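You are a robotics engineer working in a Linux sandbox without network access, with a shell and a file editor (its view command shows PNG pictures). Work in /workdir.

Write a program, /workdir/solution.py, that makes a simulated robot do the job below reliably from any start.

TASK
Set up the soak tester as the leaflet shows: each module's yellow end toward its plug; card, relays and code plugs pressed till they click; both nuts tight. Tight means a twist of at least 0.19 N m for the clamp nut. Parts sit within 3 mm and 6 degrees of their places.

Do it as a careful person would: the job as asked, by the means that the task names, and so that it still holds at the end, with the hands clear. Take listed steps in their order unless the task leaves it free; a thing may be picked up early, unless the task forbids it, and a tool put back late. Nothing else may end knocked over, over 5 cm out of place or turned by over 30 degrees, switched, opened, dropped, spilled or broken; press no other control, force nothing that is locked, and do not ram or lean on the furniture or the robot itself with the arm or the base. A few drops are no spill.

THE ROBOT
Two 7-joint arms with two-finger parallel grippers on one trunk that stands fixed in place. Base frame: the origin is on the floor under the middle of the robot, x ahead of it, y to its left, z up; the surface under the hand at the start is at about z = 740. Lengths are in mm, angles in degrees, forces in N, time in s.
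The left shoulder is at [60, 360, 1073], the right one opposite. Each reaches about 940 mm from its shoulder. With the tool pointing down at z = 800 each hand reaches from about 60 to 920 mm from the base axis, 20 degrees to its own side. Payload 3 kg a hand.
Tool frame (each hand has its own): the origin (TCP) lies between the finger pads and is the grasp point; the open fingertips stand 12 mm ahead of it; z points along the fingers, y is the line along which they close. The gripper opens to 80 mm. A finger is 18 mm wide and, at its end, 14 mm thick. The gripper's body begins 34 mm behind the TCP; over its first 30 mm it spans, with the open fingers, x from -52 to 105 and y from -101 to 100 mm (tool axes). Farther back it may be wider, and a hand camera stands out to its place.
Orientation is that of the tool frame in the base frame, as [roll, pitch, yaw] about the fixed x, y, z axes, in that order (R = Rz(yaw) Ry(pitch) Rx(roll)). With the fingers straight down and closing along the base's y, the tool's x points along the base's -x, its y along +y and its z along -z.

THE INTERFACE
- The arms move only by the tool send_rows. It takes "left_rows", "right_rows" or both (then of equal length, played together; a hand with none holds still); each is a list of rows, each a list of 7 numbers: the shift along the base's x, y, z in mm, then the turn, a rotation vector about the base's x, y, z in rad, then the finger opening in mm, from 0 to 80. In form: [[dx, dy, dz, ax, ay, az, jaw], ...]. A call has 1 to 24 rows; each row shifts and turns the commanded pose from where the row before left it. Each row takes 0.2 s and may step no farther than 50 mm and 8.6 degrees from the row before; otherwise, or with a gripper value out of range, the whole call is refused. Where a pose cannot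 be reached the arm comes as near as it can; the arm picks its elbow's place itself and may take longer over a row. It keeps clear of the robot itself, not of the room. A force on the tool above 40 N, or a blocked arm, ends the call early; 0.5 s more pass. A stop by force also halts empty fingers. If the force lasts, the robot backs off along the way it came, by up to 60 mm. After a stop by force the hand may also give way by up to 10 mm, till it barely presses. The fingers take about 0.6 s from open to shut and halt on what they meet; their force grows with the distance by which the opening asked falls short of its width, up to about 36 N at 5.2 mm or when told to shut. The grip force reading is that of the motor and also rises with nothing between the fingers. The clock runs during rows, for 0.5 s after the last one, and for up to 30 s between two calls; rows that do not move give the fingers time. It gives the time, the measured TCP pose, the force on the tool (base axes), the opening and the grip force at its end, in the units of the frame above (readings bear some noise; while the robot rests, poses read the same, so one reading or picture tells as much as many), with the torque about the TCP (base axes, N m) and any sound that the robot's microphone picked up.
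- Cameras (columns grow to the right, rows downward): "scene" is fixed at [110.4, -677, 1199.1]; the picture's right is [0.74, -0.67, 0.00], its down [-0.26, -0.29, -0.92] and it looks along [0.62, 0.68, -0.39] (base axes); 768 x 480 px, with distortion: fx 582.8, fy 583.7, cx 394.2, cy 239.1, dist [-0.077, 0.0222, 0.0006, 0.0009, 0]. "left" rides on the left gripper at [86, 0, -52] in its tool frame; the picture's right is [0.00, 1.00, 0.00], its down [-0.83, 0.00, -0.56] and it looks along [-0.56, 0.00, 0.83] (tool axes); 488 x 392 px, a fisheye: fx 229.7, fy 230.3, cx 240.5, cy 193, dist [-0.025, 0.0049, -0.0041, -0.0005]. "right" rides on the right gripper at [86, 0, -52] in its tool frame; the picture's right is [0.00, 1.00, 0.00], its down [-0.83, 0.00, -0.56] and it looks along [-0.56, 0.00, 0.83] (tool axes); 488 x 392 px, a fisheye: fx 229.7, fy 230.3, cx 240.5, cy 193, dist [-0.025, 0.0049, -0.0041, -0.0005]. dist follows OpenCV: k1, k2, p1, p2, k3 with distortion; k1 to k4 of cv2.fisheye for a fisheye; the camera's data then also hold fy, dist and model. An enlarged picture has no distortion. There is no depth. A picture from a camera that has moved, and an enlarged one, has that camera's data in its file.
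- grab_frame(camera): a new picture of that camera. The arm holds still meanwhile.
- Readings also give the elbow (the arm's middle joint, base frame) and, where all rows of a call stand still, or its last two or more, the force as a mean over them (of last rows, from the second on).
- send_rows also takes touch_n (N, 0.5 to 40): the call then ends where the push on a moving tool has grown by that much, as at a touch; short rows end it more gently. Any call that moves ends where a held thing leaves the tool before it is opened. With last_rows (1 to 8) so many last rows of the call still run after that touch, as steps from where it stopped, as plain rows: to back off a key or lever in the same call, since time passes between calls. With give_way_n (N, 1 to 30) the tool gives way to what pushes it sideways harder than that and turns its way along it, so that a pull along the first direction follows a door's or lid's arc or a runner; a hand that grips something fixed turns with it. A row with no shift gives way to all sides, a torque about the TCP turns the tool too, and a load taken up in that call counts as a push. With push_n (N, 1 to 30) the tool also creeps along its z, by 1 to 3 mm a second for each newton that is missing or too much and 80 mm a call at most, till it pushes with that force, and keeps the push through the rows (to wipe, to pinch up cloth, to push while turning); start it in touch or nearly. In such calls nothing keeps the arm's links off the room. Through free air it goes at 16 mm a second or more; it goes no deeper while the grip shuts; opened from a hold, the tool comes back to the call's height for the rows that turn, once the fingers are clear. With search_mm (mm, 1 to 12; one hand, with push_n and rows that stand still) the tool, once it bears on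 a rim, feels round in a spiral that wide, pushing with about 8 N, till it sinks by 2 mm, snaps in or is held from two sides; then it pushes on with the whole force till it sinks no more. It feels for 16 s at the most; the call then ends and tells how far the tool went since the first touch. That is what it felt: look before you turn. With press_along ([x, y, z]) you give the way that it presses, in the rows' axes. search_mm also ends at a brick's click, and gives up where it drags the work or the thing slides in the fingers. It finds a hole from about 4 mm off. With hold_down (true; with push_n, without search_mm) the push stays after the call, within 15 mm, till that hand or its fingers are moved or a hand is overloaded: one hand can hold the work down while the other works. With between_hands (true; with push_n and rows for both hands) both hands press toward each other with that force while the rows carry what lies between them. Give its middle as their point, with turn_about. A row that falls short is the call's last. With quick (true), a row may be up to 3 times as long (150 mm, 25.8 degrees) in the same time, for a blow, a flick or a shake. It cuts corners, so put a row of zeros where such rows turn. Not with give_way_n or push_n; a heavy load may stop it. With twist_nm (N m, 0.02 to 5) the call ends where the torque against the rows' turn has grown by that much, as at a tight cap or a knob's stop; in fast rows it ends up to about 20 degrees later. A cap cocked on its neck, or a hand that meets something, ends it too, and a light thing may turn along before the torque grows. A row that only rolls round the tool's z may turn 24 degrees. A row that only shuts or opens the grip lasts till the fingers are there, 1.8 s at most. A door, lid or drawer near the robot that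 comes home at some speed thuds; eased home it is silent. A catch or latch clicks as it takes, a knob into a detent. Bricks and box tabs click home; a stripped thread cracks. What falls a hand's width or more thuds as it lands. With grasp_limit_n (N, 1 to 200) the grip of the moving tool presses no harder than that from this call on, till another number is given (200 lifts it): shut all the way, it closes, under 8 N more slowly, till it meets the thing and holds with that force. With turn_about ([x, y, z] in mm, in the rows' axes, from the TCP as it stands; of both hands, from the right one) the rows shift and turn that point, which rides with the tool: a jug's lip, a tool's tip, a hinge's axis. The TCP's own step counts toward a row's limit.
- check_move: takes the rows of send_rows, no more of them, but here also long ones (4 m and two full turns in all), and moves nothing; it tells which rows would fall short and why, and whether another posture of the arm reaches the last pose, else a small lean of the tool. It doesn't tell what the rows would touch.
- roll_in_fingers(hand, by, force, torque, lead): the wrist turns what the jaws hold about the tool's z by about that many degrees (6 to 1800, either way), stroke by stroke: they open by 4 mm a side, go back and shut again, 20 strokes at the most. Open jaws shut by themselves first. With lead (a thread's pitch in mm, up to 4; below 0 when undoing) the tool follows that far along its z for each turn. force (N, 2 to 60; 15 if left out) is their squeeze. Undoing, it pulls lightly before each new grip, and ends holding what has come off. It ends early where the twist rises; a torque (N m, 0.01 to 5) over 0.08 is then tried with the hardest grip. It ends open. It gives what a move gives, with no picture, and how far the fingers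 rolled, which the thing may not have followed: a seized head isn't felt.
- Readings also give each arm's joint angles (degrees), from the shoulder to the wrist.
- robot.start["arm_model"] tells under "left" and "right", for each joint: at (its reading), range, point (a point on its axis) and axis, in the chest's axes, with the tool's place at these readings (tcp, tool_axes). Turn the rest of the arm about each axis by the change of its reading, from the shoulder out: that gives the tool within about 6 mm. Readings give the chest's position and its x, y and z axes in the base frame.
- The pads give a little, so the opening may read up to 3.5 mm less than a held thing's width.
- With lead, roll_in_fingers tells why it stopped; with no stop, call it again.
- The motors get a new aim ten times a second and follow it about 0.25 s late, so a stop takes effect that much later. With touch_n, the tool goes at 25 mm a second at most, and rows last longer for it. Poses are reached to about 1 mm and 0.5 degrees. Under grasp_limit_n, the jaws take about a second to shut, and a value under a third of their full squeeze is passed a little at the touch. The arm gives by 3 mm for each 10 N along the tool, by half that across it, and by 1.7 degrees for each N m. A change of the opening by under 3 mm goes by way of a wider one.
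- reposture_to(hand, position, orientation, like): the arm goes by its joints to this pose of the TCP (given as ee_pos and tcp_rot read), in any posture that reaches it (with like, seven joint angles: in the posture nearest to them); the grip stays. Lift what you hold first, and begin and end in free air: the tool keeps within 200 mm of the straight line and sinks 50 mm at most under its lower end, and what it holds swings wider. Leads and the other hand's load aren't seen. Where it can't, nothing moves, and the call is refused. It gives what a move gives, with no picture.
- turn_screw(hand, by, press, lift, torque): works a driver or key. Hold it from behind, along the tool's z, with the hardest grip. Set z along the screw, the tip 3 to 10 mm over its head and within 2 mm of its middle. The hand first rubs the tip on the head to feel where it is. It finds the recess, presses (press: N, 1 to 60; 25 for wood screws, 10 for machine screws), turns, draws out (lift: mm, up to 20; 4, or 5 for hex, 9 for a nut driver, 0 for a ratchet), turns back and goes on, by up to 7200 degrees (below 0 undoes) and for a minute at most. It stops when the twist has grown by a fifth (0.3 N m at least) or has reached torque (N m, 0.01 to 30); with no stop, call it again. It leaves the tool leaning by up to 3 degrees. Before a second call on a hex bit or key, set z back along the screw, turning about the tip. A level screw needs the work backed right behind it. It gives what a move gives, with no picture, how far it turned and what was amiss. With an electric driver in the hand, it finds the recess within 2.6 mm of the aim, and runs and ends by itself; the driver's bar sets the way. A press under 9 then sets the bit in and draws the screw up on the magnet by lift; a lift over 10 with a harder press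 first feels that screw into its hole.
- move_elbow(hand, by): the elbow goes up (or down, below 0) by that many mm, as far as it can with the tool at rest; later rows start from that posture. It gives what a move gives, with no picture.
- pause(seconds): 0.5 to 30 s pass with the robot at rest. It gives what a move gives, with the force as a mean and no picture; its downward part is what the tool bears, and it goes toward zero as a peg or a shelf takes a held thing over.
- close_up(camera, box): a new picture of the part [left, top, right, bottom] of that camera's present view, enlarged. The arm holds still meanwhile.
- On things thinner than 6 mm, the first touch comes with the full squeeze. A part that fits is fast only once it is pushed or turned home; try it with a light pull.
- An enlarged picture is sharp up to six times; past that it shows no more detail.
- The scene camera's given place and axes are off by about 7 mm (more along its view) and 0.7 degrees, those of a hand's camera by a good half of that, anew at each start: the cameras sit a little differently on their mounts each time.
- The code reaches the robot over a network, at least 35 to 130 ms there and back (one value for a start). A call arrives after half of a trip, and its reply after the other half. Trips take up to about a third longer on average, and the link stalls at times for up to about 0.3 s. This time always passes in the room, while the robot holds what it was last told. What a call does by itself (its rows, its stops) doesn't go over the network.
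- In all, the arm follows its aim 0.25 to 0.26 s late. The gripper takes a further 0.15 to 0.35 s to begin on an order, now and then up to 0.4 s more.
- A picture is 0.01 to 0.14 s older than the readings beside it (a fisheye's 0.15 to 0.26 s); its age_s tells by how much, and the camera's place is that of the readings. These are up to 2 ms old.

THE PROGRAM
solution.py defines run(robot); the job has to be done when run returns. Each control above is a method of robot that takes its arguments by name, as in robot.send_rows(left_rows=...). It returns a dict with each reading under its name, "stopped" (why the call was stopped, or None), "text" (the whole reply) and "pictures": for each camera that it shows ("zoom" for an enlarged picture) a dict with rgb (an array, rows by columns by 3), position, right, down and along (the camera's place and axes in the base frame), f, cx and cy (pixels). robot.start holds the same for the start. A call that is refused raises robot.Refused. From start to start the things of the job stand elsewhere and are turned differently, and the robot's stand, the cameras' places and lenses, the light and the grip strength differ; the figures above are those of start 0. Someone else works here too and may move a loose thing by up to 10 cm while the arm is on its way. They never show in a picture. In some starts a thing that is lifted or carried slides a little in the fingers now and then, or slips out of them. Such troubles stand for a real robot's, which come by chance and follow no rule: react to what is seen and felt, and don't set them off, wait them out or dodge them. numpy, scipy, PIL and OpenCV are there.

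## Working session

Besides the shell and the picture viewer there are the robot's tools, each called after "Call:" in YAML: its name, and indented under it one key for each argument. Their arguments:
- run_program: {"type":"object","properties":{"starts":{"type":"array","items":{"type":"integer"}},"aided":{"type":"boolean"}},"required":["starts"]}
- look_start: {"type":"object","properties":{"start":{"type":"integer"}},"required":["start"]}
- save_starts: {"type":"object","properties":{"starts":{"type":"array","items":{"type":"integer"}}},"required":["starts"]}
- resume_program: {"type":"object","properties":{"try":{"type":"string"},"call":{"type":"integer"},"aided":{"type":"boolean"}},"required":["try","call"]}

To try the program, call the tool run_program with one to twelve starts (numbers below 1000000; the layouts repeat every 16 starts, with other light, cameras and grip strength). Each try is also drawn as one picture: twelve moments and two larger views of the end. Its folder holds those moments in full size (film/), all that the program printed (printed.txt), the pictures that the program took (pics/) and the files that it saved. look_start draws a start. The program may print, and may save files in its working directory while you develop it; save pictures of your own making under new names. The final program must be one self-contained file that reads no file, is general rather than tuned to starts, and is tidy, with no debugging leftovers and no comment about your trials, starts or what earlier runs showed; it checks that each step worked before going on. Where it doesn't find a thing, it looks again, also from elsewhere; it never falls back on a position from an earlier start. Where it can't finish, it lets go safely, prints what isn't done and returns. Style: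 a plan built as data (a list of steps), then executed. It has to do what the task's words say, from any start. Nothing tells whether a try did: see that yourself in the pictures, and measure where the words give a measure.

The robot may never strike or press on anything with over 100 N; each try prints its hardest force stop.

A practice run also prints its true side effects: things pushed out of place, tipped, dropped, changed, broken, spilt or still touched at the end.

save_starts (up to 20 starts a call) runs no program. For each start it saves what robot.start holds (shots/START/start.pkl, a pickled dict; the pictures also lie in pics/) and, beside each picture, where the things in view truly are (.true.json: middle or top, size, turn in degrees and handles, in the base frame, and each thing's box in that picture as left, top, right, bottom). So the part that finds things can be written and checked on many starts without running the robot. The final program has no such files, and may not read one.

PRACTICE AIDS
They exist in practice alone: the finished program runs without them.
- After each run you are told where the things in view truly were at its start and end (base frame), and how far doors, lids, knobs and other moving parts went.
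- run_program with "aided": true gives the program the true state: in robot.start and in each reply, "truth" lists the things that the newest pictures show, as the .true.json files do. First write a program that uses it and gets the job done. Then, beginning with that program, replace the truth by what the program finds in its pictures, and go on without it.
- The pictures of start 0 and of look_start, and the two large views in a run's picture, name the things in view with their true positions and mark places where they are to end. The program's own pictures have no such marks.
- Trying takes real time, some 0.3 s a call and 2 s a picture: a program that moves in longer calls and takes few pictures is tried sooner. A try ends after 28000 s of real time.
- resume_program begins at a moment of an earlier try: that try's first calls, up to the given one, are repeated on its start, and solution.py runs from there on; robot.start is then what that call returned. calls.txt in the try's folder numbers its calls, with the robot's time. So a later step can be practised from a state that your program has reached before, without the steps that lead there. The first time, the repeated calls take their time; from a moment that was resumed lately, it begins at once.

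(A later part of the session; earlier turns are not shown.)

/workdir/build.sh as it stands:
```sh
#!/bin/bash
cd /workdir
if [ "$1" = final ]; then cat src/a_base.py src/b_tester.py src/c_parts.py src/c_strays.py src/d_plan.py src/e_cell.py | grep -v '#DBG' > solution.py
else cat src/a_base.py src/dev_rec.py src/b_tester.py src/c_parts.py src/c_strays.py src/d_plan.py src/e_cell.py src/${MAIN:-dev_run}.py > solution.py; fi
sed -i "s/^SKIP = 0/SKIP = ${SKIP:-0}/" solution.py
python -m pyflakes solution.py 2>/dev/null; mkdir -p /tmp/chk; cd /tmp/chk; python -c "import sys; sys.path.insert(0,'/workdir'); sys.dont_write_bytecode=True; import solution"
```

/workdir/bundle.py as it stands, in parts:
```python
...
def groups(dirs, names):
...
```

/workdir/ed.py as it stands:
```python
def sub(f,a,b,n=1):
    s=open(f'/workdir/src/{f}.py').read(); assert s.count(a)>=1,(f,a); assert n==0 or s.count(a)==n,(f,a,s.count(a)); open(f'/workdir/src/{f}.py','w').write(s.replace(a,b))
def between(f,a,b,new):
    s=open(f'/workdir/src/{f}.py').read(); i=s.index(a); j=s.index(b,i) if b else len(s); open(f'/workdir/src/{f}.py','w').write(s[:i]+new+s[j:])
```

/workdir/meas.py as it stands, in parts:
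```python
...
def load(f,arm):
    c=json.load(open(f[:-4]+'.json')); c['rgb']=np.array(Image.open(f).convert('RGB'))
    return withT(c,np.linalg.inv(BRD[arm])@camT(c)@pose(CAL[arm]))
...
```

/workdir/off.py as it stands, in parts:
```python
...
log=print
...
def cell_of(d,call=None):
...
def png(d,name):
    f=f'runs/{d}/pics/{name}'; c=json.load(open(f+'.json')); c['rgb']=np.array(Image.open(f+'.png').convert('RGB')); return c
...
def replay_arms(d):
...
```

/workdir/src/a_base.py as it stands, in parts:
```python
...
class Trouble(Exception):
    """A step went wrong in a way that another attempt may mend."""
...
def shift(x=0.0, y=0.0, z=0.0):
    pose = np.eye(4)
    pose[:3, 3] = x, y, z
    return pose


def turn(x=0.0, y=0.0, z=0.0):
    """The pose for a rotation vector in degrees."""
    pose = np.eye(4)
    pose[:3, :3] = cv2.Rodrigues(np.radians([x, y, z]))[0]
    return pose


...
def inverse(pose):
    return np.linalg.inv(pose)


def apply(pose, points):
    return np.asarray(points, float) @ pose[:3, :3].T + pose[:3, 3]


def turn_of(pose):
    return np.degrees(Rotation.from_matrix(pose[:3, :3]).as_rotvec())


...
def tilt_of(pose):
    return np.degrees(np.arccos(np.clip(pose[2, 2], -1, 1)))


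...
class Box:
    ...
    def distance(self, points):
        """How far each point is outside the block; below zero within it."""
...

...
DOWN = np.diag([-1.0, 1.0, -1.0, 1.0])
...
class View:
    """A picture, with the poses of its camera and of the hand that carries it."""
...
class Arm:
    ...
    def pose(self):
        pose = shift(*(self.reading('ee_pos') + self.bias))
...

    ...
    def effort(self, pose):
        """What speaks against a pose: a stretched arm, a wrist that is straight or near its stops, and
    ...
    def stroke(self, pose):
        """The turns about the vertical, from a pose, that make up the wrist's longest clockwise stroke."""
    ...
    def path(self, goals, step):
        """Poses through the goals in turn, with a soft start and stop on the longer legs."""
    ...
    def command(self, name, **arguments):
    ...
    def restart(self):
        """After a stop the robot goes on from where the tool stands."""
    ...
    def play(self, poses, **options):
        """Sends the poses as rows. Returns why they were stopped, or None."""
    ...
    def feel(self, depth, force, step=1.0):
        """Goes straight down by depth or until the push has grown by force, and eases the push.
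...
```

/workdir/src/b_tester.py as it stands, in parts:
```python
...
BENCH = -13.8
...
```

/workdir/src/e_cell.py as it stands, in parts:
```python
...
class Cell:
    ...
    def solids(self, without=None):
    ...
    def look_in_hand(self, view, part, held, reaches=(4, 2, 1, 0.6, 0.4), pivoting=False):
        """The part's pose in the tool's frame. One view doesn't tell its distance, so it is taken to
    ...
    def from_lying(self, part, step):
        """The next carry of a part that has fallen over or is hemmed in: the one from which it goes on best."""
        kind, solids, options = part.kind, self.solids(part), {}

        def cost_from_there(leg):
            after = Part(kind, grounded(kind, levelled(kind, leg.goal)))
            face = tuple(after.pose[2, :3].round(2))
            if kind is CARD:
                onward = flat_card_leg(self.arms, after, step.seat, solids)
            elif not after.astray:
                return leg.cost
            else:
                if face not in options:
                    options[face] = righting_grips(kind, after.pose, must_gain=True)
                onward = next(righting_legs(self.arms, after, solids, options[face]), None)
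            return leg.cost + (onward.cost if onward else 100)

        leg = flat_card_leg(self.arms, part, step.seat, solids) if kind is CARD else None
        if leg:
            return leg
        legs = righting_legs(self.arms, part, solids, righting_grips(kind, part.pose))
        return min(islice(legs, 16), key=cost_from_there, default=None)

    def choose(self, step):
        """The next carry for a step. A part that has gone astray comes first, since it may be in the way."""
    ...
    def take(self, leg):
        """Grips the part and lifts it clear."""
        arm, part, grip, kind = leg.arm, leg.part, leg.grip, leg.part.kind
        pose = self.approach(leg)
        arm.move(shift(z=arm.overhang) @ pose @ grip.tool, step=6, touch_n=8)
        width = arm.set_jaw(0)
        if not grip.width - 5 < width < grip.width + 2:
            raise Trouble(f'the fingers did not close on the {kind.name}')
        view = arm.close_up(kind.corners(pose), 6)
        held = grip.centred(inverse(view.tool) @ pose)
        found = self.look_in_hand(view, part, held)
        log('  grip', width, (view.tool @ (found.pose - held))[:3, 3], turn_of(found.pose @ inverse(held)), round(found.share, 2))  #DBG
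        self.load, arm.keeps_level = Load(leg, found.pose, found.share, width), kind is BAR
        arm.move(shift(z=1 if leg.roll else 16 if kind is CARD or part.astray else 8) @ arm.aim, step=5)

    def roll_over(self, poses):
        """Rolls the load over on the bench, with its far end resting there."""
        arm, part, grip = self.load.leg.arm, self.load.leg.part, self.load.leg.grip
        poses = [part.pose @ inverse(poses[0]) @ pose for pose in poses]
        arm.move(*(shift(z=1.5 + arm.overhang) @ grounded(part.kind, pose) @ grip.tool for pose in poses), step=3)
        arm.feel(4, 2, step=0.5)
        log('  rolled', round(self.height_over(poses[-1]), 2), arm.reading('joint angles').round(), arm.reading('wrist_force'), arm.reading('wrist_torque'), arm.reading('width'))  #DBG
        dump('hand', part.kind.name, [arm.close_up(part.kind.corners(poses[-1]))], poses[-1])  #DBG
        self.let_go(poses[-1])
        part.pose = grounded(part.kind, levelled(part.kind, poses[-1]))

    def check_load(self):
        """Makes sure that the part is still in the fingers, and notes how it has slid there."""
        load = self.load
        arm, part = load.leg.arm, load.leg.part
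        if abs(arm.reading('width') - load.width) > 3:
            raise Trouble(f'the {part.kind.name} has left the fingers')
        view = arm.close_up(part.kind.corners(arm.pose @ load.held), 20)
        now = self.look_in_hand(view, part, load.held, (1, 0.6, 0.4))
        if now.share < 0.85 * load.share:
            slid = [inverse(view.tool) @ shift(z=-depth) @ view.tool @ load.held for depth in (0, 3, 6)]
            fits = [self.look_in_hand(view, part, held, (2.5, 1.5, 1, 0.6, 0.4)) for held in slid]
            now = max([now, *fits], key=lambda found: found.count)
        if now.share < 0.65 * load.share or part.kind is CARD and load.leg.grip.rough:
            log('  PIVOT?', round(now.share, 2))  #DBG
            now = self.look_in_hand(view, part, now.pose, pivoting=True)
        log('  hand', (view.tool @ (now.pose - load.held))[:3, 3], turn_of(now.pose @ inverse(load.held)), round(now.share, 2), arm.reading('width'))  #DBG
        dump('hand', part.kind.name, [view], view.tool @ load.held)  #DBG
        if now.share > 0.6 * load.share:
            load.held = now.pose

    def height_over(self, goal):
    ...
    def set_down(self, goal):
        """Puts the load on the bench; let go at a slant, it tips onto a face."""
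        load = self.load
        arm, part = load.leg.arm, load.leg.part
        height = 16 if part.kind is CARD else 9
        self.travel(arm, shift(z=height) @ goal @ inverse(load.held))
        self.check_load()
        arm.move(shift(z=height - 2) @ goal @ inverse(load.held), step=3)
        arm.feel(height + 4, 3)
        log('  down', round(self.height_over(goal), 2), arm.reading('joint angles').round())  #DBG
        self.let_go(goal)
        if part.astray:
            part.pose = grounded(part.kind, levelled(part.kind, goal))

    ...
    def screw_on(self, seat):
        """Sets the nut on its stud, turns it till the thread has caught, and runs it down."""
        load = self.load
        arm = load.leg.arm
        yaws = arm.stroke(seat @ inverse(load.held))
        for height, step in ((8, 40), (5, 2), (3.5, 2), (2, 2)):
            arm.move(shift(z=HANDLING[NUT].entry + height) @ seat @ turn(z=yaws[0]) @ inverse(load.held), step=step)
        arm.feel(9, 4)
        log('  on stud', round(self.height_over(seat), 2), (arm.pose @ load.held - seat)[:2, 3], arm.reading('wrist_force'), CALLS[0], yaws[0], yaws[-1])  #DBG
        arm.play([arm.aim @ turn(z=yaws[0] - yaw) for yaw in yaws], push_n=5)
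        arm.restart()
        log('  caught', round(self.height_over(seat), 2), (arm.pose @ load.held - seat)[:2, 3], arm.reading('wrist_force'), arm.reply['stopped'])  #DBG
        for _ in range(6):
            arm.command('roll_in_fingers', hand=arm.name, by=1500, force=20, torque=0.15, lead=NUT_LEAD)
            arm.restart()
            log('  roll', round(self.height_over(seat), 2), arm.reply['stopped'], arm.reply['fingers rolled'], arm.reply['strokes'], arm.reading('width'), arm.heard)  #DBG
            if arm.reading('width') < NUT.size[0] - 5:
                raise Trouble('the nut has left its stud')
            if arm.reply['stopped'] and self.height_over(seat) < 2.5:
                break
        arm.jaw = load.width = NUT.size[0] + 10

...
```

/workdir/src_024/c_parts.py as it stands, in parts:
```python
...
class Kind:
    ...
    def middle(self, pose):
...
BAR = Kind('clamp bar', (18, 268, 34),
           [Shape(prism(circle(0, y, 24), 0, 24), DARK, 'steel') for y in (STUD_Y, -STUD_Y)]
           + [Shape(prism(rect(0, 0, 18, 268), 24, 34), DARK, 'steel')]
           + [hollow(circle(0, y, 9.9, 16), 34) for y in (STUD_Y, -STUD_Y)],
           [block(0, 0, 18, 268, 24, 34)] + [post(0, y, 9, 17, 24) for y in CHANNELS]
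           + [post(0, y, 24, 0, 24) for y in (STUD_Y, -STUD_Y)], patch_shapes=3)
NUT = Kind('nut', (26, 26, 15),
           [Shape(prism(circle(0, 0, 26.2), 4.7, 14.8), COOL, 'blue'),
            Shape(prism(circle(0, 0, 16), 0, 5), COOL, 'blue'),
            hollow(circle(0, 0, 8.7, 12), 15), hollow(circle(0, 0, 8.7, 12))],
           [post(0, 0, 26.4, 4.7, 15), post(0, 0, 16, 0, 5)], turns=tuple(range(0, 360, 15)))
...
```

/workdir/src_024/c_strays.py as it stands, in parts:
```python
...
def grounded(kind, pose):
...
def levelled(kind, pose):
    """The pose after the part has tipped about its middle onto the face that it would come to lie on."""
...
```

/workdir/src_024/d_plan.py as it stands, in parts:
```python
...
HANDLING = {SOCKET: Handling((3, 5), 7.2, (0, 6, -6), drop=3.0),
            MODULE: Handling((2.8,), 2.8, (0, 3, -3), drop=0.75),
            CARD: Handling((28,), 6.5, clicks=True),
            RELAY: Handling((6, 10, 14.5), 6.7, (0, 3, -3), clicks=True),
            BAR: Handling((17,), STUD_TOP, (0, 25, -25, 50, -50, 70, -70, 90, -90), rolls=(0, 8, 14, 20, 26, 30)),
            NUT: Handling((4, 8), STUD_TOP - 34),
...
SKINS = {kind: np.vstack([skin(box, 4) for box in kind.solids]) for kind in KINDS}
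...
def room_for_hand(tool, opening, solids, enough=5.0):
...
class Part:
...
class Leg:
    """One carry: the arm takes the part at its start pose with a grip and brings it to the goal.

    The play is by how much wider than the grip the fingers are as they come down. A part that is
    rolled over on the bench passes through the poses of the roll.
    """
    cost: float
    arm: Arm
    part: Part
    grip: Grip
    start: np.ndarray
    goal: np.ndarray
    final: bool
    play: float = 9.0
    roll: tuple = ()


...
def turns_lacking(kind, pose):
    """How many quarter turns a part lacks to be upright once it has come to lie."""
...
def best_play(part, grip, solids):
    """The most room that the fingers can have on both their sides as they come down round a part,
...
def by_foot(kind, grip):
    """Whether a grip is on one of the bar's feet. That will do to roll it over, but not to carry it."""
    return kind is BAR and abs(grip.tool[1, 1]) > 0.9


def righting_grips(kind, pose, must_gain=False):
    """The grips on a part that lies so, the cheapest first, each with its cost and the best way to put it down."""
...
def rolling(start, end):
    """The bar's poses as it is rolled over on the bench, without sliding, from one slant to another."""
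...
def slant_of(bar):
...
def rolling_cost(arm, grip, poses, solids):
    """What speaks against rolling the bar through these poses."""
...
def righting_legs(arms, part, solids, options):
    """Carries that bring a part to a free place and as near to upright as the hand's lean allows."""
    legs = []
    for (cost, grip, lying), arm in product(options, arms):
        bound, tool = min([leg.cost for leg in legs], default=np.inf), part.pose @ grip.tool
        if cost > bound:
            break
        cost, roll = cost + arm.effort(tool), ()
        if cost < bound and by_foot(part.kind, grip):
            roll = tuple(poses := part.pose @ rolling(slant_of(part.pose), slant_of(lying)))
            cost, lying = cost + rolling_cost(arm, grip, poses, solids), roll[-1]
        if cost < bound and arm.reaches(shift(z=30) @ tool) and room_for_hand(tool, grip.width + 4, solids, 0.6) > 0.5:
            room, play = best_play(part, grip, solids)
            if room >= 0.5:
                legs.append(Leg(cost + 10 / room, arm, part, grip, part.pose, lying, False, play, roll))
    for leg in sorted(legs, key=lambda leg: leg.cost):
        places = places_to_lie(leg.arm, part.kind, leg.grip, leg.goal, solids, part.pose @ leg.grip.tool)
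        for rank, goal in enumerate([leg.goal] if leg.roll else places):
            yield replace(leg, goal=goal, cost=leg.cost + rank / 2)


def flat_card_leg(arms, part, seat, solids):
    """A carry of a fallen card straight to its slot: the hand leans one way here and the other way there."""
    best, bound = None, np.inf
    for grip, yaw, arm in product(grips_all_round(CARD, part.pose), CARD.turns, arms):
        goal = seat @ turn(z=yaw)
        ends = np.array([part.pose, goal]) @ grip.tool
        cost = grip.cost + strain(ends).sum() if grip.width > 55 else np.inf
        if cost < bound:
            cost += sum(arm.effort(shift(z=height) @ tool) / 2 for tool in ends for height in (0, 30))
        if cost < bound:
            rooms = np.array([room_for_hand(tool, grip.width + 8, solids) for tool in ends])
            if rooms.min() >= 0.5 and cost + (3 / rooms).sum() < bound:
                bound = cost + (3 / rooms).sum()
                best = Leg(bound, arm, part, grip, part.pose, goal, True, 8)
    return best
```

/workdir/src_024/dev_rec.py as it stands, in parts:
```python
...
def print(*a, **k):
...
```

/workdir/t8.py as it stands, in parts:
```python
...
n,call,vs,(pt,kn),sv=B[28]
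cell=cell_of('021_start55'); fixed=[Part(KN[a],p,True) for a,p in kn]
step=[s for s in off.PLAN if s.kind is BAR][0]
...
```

View /workdir/pics/a.png

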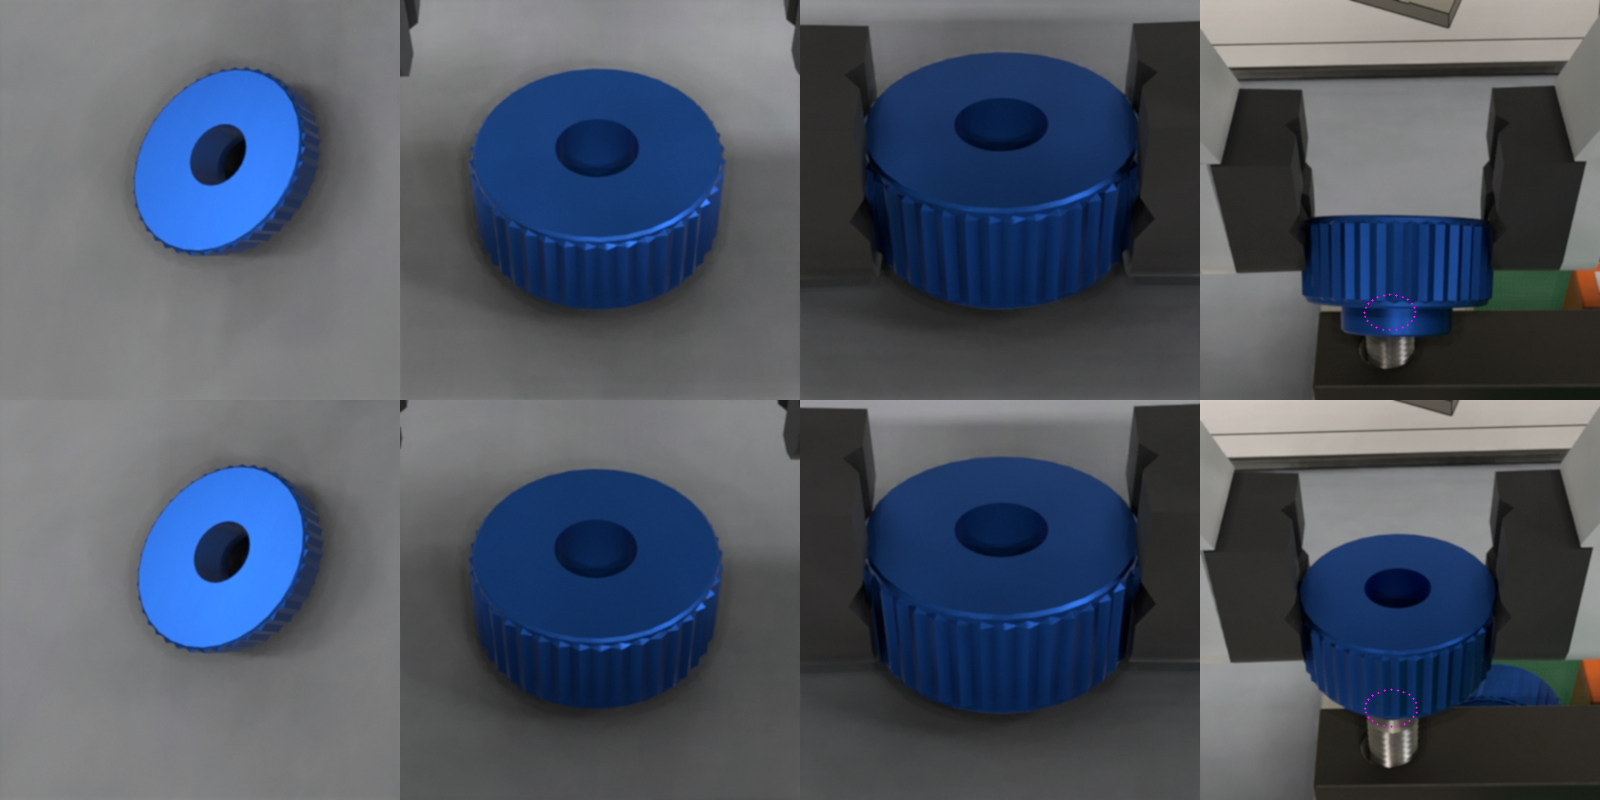

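```bash
cd /workdir; cat > t10.py <<'EOF'
from off import *
import off,re
cell=cell_of('021_start55'); cell.parts=[]; cell.holder=[]
d='024_start70'; A=replay_arms(d); A['left'].w=25.5
for g,h in (('848_zoom','851_zoom'),('920_zoom','923_zoom')):
    v0,v1=(View(png(d,n),A['left']) for n in (g,h)); part=Part(NUT,shift(*v0.tool[:2,3],BENCH))
    f0=cell.look_in_hand(v0,part,inverse(v0.tool)@part.pose); print('grip',f0.share,f0.count,f0.pose[:3,3])
    f=cell.look_in_hand(v1,part,f0.pose,(1,.6,.4)); print(' now',f.share,f.count)
    for dep in (0,3,6):
        f=cell.look_in_hand(v1,part,inverse(v1.tool)@shift(z=-dep)@v1.tool@f0.pose,(2.5,1.5,1,.6,.4)); print(' slid',dep,round(f.share,2),f.count,(f.pose-f0.pose)[:3,3])
    for a in (0,-45,-30,-15,15,30,45):
        c=f0.pose@NUT.box.pose; ax=shift(*c[:3,3]); h0=ax@turn(y=a)@inverse(ax)@f0.pose
        f=cell.look_in_hand(v1,part,h0,pivoting=True); print(' piv',a,round(f.share,2),f.count,turn_of(f.pose@inverse(f0.pose)),(f.pose@NUT.box.pose-c)[:3,3])
# statistics
rows=[]
for fn in sorted(glob.glob('runs/019*/log.txt')+glob.glob('runs/02[01]*/log.txt')):
    kind=g=None
    for l in open(fn):
        m=re.match(r'(\w[\w ]*) call \d+ \w+ (final|via)',l)
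        if m: kind,fin=m.groups()
        if l.startswith('  grip'): g=float(l.split()[-1])
        if l.startswith('  hand'): rows.append((kind,fin,g,float(l.split()[-2]),fn[5:16],l.strip()))
for k in sorted({r[0] for r in rows}):
    R=[r for r in rows if r[0]==k]; q=np.array([r[3]/max(r[2],.01) for r in R]); print(k,len(R),'ratio min',np.sort(q)[:5],'share min',np.sort([r[3] for r in R])[:4],'grip min',np.sort([r[2] for r in R])[:3])
for r in rows:
    if r[3]<0.7*r[2] or abs(float(re.findall(r'-?\d+\.\d*',r[5])[4]))>4: print(r)
EOF
python t10.py
```

```text
grip 1.0 98 [-0.1  -0.03 14.91]
 now 0.11 11
 slid 0 0.25 28 [-0.02 -0.59  2.24]
 slid 3 0.25 28 [-0.03 -0.59  2.25]
 slid 6 0.32 37 [-0.09  1.07  7.91]
 piv 0 0.24 27 [ 0.01 -0.54  0.07] [-0.24  1.06  3.06]
 piv -45 0.28 34 [  0.01 -37.58   0.01] [ 0.03  0.18 -1.11]
 piv -30 0.24 28 [ -0.01 -35.19  -0.01] [-0.22  0.25 -0.65]
 piv -15 0.19 21 [ -0.01 -31.15  -0.01] [-0.63  0.26  0.15]
 piv 15 0.33 26 [ 0.05 24.42 -0.06] [ 1.37 -0.37  2.88]
 piv 30 0.4 31 [ 0.01 32.21 -0.02] [ 1.23 -0.36  4.11]
 piv 45 0.19 19 [ 0.05 50.63 -0.07] [ 0.35 -0.33  3.74]
grip 0.9897959183673469 97 [-0.02  0.02 16.98]
 now 0.16363636363636364 18
 slid 0 0.26 28 [ 0.01  0.38 -1.4 ]
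 slid 3 0.93 94 [-0.02  0.03  3.64]
 slid 6 0.93 94 [-0.02  0.03  3.64]
 piv 0 0.95 96 [0.03 0.13 0.  ] [ 0.96 -0.05  3.04]
 piv -45 0.95 96 [ 0.11 -0.43  0.29] [ 0.56 -0.04  3.33]
 piv -30 0.95 96 [ 0.07 -0.2   0.22] [ 0.73 -0.05  3.2 ]
 piv -15 0.95 96 [ 0.04 -0.02  0.12] [ 0.86 -0.05  3.11]
 piv 15 0.44 49 [ 0.02  7.24 -0.04] [-0.37  0.87  2.6 ]
 piv 30 0.23 18 [-0.01 29.52  0.01] [-0.33  0.59 -3.11]
 piv 45 0.3 25 [-0.   37.94 -0.02] [-0.17  0.63 -0.58]
blue plug 20 ratio min [0.72 0.8  0.93 0.97 1.  ] share min [0.66 0.69 0.79 0.93] grip min [0.55 0.73 0.83]
card 33 ratio min [0.69 0.73 0.79 0.79 0.82] share min [0.45 0.63 0.68 0.71] grip min [0.53 0.54 0.62]
clamp bar 39 ratio min [0.29 0.61 0.83 0.84 0.87] share min [0.26 0.47 0.61 0.67] grip min [0.18 0.27 0.28]
left nut 8 ratio min [0.99 1.   1.   1.01 1.01] share min [0.99 1.   1.   1.  ] grip min [0.97 0.98 0.99]
module 112 ratio min [0.88 0.88 0.92 0.94 0.94] share min [0.87 0.88 0.88 0.92] grip min [0.59 0.76 0.79]
module 1 33 ratio min [0.79 0.87 0.87 0.88 0.89] share min [0.79 0.86 0.87 0.87] grip min [0.94 0.97 0.99]
module 2 18 ratio min [0.97 0.97 0.98 0.98 0.98] share min [0.97 0.97 0.97 0.98] grip min [0.89 0.96 0.97]
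module 3 47 ratio min [0.79 0.85 0.85 0.87 0.88] share min [0.78 0.84 0.84 0.84] grip min [0.73 0.77 0.77]
module 4 34 ratio min [0.85 0.85 0.89 0.89 0.93] share min [0.64 0.84 0.88 0.88] grip min [0.75 0.84 0.99]
nut 24 ratio min [0.75 0.76 0.81 0.84 0.85] share min [0.67 0.74 0.75 0.77] grip min [0.68 0.72 0.91]
red plug 21 ratio min [0.96 0.97 0.97 1.   1.  ] share min [0.55 0.96 0.97 0.97] grip min [0.51 0.94 1.  ]
relay 55 ratio min [0.88 0.92 0.96 0.97 0.98] share min [0.88 0.92 0.96 0.97] grip min [0.94 0.94 0.95]
relay 1 8 ratio min [0.91 0.94 1.   1.   1.  ] share min [0.91 0.92 1.   1.  ] grip min [0.98 1.   1.  ]
relay 2 9 ratio min [0.99 0.99 1.   1.   1.  ] share min [0.99 0.99 1.   1.  ] grip min [0.98 1.   1.  ]
relay 3 10 ratio min [0.99 0.99 1.   1.   1.  ] share min [0.56 0.99 0.99 1.  ] grip min [0.5  0.97 1.  ]
relay 4 18 ratio min [1. 1. 1. 1. 1.] share min [0.79 0.82 0.85 0.85] grip min [0.75 0.75 0.75]
right nut 5 ratio min [0.97 1.   1.   1.   1.07] share min [0.83 0.98 1.   1.  ] grip min [0.86 0.92 1.  ]
socket 68 ratio min [0.68 0.76 0.76 0.76 0.77] share min [0.68 0.76 0.76 0.76] grip min [0.93 0.96 0.98]
socket 1 19 ratio min [0.99 0.99 1.   1.   1.  ] share min [0.98 0.99 0.99 0.99] grip min [0.63 0.97 0.97]
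socket 2 21 ratio min [0.77 0.78 0.78 0.79 0.81] share min [0.77 0.78 0.78 0.78] grip min [0.97 0.98 0.99]
socket 3 33 ratio min [0.73 0.74 0.77 0.77 0.78] share min [0.73 0.74 0.77 0.77] grip min [0.81 0.97 0.98]
socket 4 36 ratio min [0.68 0.71 0.73 0.73 0.74] share min [0.68 0.68 0.73 0.73] grip min [0.82 0.91 0.94]
white plug 21 ratio min [0.55 0.7  0.9  0.92 0.95] share min [0.55 0.56 0.56 0.61] grip min [0.48 0.48 0.48]
yellow plug 22 ratio min [0.64 0.67 0.67 0.69 0.7 ] share min [0.51 0.59 0.64 0.66] grip min [0.47 0.54 0.69]
('card', 'via', 0.79, 0.87, '019_start32', 'hand [ 0.21 -0.33 -1.12] [-0.04  4.18  0.07] 0.87 59.1')
('card', 'via', 0.85, 0.87, '019_start33', 'hand [ 0.04 -0.06 -3.64] [-0.03  5.68  0.04] 0.87 59.2')
('white plug', 'via', 1.0, 0.55, '019_start34', 'hand [0.4  0.79 1.2 ] [-0.13 -1.49 -0.35] 0.55 11.8')
('module 3', 'via', 0.89, 1.0, '020_start40', 'hand [-0.72 -1.73 -2.87] [ 0.06  9.7  -0.03] 1.0 13.7')
('card', 'via', 0.79, 0.84, '020_start40', 'hand [0.   0.83 1.85] [-0.07  4.51 -0.  ] 0.84 59.7')
('card', 'final', 0.97, 0.81, '020_start42', 'hand [-6.75  0.25 -5.29] [ -0.04 -12.17  -0.03] 0.81 58.7')
('card', 'final', 0.97, 0.71, '020_start42', 'hand [  0.11   1.92 -10.46] [ 0.06 14.91 -0.39] 0.71 58.7')
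('card', 'via', 0.87, 0.97, '020_start43', 'hand [-0.04  0.11 -3.71] [0.   6.73 0.03] 0.97 59.5')
('card', 'final', 0.99, 0.78, '020_start43', 'hand [-7.48 -0.5   6.48] [ -0.06 -11.65   0.1 ] 0.78 58.8')
('card', 'final', 0.62, 0.68, '020_start43', 'hand [-4.53 -0.03  1.53] [0.01 7.97 0.37] 0.68 59.1')
('card', 'via', 0.65, 0.45, '020_start45', 'hand [-0.37  0.63 -1.18] [0.05 2.89 0.24] 0.45 45.6')
('socket 4', 'final', 1.0, 0.68, '020_start48', 'hand [ 0.08  0.   -3.8 ] [-0.   -0.   -0.05] 0.68 45.0')
('yellow plug', 'final', 1.0, 0.67, '021_start50', 'hand [-0.   -0.02 -0.2 ] [ 0.1   0.   -0.21] 0.67 14.5')
('socket', 'final', 1.0, 0.68, '021_start51', 'hand [-0.01 -0.   -1.35] [ 0.02 -0.   -0.09] 0.68 45.5')
('yellow plug', 'final', 0.95, 0.66, '021_start53', 'hand [ 0.    0.36 -3.82] [ 0.1 -0.  -0.2] 0.66 14.5')
('yellow plug', 'final', 1.0, 0.64, '021_start54', 'hand [-1.13 -0.02  0.38] [ 0.08  2.06 -0.26] 0.64 14.3')
('clamp bar', 'via', 0.89, 0.26, '021_start55', 'hand [-2.54 -0.03 -2.12] [ 0.43 -9.27 -0.33] 0.26 24.0')
('yellow plug', 'final', 1.0, 0.67, '021_start59', 'hand [-0.   -0.01 -0.33] [ 0.06 -0.   -0.13] 0.67 14.5')
('white plug', 'final', 0.64, 0.61, '021_start60', 'hand [ 2.07  0.28 -7.8 ] [  0.04 -10.42  -0.11] 0.61 14.5')
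('clamp bar', 'via', 1.0, 0.61, '021_start60', 'hand [ 1.    2.22 -5.19] [-0.1   2.38  0.5 ] 0.61 17.8')
```

```bash
cd /workdir; cat > /tmp/e6.py <<'EOF'
import sys; sys.path.insert(0,'/workdir')
from ed import *
sub('e_cell', '''        """Makes sure that the part is still in the fingers, and notes how it has slid there."""''',
 '''        """Makes sure that the part is still in the fingers and notes how it has slid there.

        Tells whether its pose could be made out.
        """''')
sub('e_cell', """        if now.share > 0.6 * load.share:
            load.held = now.pose
""", """        if now.share > 0.55 * load.share:
            load.held = now.pose
        return load.held is now.pose
""")
sub('e_cell', """        self.check_load()
        arm.heard = ''
""", """        if not self.check_load() or part.kind is NUT and tilt_of(load.held @ DOWN) > 4:
            load.held = shift(z=10) @ load.held
            raise Trouble(f'the {part.kind.name} has turned in the fingers')
        arm.heard = ''
""")
sub('e_cell', "arm.feel(height + 4, 3)", "arm.feel(height + 12, 3)")
sub('e_cell', """        arm.play([arm.aim @ turn(z=yaws[0] - yaw) for yaw in yaws], push_n=5)
        arm.restart()
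""", """        stroke, on_top = [arm.aim @ turn(z=yaws[0] - yaw) for yaw in yaws], self.height_over(seat)
        if abs(on_top - HANDLING[NUT].entry) > 2.5:
            raise Trouble('the nut does not meet its stud')
        arm.play(stroke, push_n=5)
        arm.restart()
""")
sub('e_cell', """        for _ in range(6):
            arm.command('roll_in_fingers'""", """        if self.height_over(seat) > on_top - 0.3:
            arm.play(stroke[::-1])
            raise Trouble('the thread does not catch')
        for _ in range(6):
            arm.command('roll_in_fingers'""")
sub('d_plan', 'def flat_card_leg(', '''def towing_legs(arms, part, solids, options):
    """Ways to draw the bar by a foot along the bench, to where it lies freer or nearer."""
    points, ways = apply(part.pose, SKINS[BAR][::3]), []
    for angle in range(0, 360, 30):
        steps = [apply(turn(z=angle), [length, 0, 0]) for length in range(0, 181, 10)]
        rooms = [min(box.distance(points + step).min() for box in solids) for step in steps]
        ways += sorted((abs(part.pose[0, 3] + step[0] + 110) / 4 + n / 2 - min(rooms[n], 60), *step)
                       for n, step in enumerate(steps) if n > 3 and min(rooms[:n + 1]) > min(rooms[0], 5) - 0.7
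                       and (points + step)[:, 0].min() > -215)[:1]
    takings = [(grip.cost + arm.effort(part.pose @ grip.tool) + arm.effort(shift(z=30) @ part.pose @ grip.tool)
                + 5 * (1 + (part.pose @ grip.tool)[2, 2]), arm, grip)
               for (_, grip, _), arm in product(options, arms) if by_foot(BAR, grip)]
    takings = sorted((taking for taking in takings if taking[0] < np.inf), key=lambda taking: taking[0])
    for rank, (_, *step) in enumerate(sorted(ways)[:4]):
        poses = tuple(shift(*np.multiply(step, share)) @ part.pose for share in np.linspace(0, 1, 9))
        for cost, arm, grip in takings[:1500:3]:
            tools = [pose @ grip.tool for pose in poses]
            if (all(arm.effort(tool) < arm.effort(tools[0]) + 2 for tool in tools)
                    and all(room_for_hand(tool, grip.width + 8, solids, 2) > 1.5 for tool in tools)
                    and best_play(part, grip, solids)[0] > 1.5):
                cost += 70 * turns_lacking(BAR, part.pose) + 10 + rank
                yield Leg(cost, arm, part, grip, part.pose, poses[-1], False, 8, poses)
                break


def flat_card_leg(''')
sub('d_plan', "That will do to roll it over, but not to carry it.", "That will do to roll or tow it, but not to carry it.")
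sub('d_plan', """A part that is
    rolled over on the bench passes through the poses of the roll.""", """A part that is
    rolled over or towed on the bench passes through the poses of its track.""")
sub('d_plan', "    roll: tuple = ()", "    track: tuple = ()")
sub('d_plan', """        cost, roll = cost + arm.effort(tool), ()""", """        cost, track = cost + arm.effort(tool), ()""")
sub('d_plan', """            roll = tuple(poses := part.pose @ rolling(slant_of(part.pose), slant_of(lying)))
            cost, lying = cost + rolling_cost(arm, grip, poses, solids), roll[-1]""", """            track = tuple(poses := part.pose @ rolling(slant_of(part.pose), slant_of(lying)))
            cost, lying = cost + rolling_cost(arm, grip, poses, solids), track[-1]""")
sub('d_plan', "False, play, roll))", "False, play, track))")
sub('d_plan', "leg.roll", "leg.track")
sub('e_cell', "leg.roll", "leg.track", 0)
sub('e_cell', "roll_over", "move_on_bench", 0)
sub('e_cell', '"""Rolls the load over on the bench, with its far end resting there."""', '"""Rolls the load over or tows it, with its far end resting on the bench."""')
sub('e_cell', """        legs = righting_legs(self.arms, part, solids, righting_grips(kind, part.pose))
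        return min(islice(legs, 16), key=cost_from_there, default=None)
""", """        grips = righting_grips(kind, part.pose)
        legs = list(islice(righting_legs(self.arms, part, solids, grips), 16))
        if kind is BAR and not (legs and legs[0].track):
            legs += towing_legs(self.arms, part, solids, grips)
        return min(legs, key=cost_from_there, default=None)
""")
sub('e_cell', "kind, solids, options = part.kind, self.solids(part), {}", "kind, solids, options = part.kind, self.solids(part), {}")
EOF
python /tmp/e6.py; ./build.sh; cat > t8.py <<'EOF'
from off import *
import off,sys
cell=cell_of('021_start55'); cell.holder=[]
fixed=[Part(s.kind,s.seat,True) for s in off.PLAN if s.action=='install' and s.kind not in (BAR,NUT)]+[Part(NUT,shift(60,-190,BENCH)),Part(NUT,shift(20,-230,BENCH))]
step=[s for s in off.PLAN if s.kind is BAR][0]
cases=[(96,283,-2,180),(-160,0,0,106),(-78,-81,2,180),(135,246,0,106),(135,300,8,254),(-85,0,0,106),(-130,180,180,106),(120,300,-15,180)]
for x,y,yaw,roll in cases[int(sys.argv[1])::2]:
    part=Part(BAR,grounded(BAR,shift(x,y)@turn(z=yaw)@turn(y=roll)@inverse(BAR.box.pose))); cell.parts=fixed+[part]
    t=time.time(); txt=[]
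    for k in range(7):
        try: leg=cell.choose(step)
        except Trouble: txt.append('NONE'); break
        a,b=leg.start@leg.grip.tool,leg.goal@leg.grip.tool
        txt.append(f"{leg.arm.name[0]}{'F' if leg.final else ''}{'T' if leg.track else ''} w{leg.grip.width:.0f} c{leg.cost:.0f} {tilt_of(a@DOWN):.0f}>{tilt_of(b@DOWN):.0f} up{tilt_of(leg.goal):.0f} {BAR.middle(leg.goal)[:2].round()}")
        if leg.final: break
        part.pose=grounded(BAR,levelled(BAR,leg.goal))
    print((x,y,yaw,roll),' | '.join(txt),f'{time.time()-t:.0f}s',flush=True)
EOF
(timeout 560 python t8.py 0 > /tmp/t8a.txt 2>&1 & timeout 560 python t8.py 1 > /tmp/t8b.txt 2>&1; wait); cat /tmp/t8a.txt /tmp/t8b.txt
```

```text
(96, 283, -2, 180) lT w24 c161 10>10 up180 [  6. 439.] | l w18 c151 0>0 up180 [-50. 280.] | lT w24 c89 30>42 up108 [-50. 258.] | lT w24 c31 30>53 up22 [-50. 233.] | l w18 c7 0>0 up0 [-130.   40.] | rF w18 c4 4>4 up0 [8. 0.] 203s
(-78, -81, 2, 180) lT w24 c161 0>0 up180 [-139. -116.] | lT w24 c92 20>50 up110 [-160. -117.] | r w10 c87 15>0 up90 [ -50. -280.] | rT w24 c31 30>53 up22 [ -50. -255.] | rF w18 c8 4>4 up0 [8. 0.] 186s
(135, 300, 8, 254) l w10 c92 25>18 up90 [-90. 280.] | lT w24 c32 30>53 up22 [-90. 255.] | l w18 c7 0>0 up0 [-130.  -80.] | rF w18 c4 4>4 up0 [8. 0.] 42s
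(-130, 180, 180, 106) r w10 c88 16>0 up90 [ -50. -280.] | rT w24 c31 30>53 up22 [ -50. -255.] | rF w18 c8 4>4 up0 [8. 0.] 29s
(-160, 0, 0, 106) NONE 15s
(135, 246, 0, 106) NONE 2s
(-85, 0, 0, 106) NONE 8s
(120, 300, -15, 180) lT w24 c164 20>20 up180 [120. 340.] | lT w24 c164 20>20 up180 [120. 380.] | lT w24 c162 15>15 up180 [ 42. 335.] | l w18 c151 0>0 up180 [-50. 280.] | lT w24 c89 30>42 up108 [-50. 258.] | lT w24 c31 30>53 up22 [-50. 233.] | l w18 c7 0>0 up0 [-130.   40.] 283s
```

```bash
cd /workdir; ls; ls src; wc -l src/*; cat build.sh; cat t8.py
```

```text
build.sh
bundle.py
cal0res.pkl
ed.py
keep
lg
lg.sh
lib0.py
meas.py
mk_strays.py
mont.py
off.py
pics
resume.py
runs
shots
solution.py
src
src_016
src_020
src_021
src_023
src_024
start0
t.py
t10.py
t2.py
t3.py
t4.py
t5.py
t6.py
t7.py
t8.py
t9.py
unused.py
vis0.py
a_base.py
b_tester.py
c_parts.py
c_strays.py
d_plan.py
dev_drop.py
dev_fault.py
dev_reach.py
dev_rec.py
dev_run.py
dev_run1.py
dev_topple.py
e_cell.py
e_exp.py
old_a_base.py
old_e_cell.py
   471 src/a_base.py
   179 src/b_tester.py
   274 src/c_parts.py
   180 src/c_strays.py
   431 src/d_plan.py
    70 src/dev_drop.py
    33 src/dev_fault.py
    22 src/dev_reach.py
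    50 src/dev_rec.py
    16 src/dev_run.py
    20 src/dev_run1.py
    46 src/dev_topple.py
   721 src/e_cell.py
   187 src/e_exp.py
   387 src/old_a_base.py
   515 src/old_e_cell.py
  3602 total
#!/bin/bash
cd /workdir
if [ "$1" = final ]; then cat src/a_base.py src/b_tester.py src/c_parts.py src/c_strays.py src/d_plan.py src/e_cell.py | grep -v '#DBG' > solution.py
else cat src/a_base.py src/dev_rec.py src/b_tester.py src/c_parts.py src/c_strays.py src/d_plan.py src/e_cell.py src/${MAIN:-dev_run}.py > solution.py; fi
sed -i "s/^SKIP = 0/SKIP = ${SKIP:-0}/" solution.py
python -m pyflakes solution.py 2>/dev/null; mkdir -p /tmp/chk; cd /tmp/chk; python -c "import sys; sys.path.insert(0,'/workdir'); sys.dont_write_bytecode=True; import solution"
from off import *
import off,sys
cell=cell_of('021_start55'); cell.holder=[]
fixed=[Part(s.kind,s.seat,True) for s in off.PLAN if s.action=='install' and s.kind not in (BAR,NUT)]+[Part(NUT,shift(60,-190,BENCH)),Part(NUT,shift(20,-230,BENCH))]
step=[s for s in off.PLAN if s.kind is BAR][0]
cases=[(96,283,-2,180),(-160,0,0,106),(-78,-81,2,180),(135,246,0,106),(135,300,8,254),(-85,0,0,106),(-130,180,180,106),(120,300,-15,180)]
for x,y,yaw,roll in cases[int(sys.argv[1])::2]:
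    part=Part(BAR,grounded(BAR,shift(x,y)@turn(z=yaw)@turn(y=roll)@inverse(BAR.box.pose))); cell.parts=fixed+[part]
    t=time.time(); txt=[]
    for k in range(7):
        try: leg=cell.choose(step)
        except Trouble: txt.append('NONE'); break
        a,b=leg.start@leg.grip.tool,leg.goal@leg.grip.tool
        txt.append(f"{leg.arm.name[0]}{'F' if leg.final else ''}{'T' if leg.track else ''} w{leg.grip.width:.0f} c{leg.cost:.0f} {tilt_of(a@DOWN):.0f}>{tilt_of(b@DOWN):.0f} up{tilt_of(leg.goal):.0f} {BAR.middle(leg.goal)[:2].round()}")
        if leg.final: break
        part.pose=grounded(BAR,levelled(BAR,leg.goal))
    print((x,y,yaw,roll),' | '.join(txt),f'{time.time()-t:.0f}s',flush=True)
```

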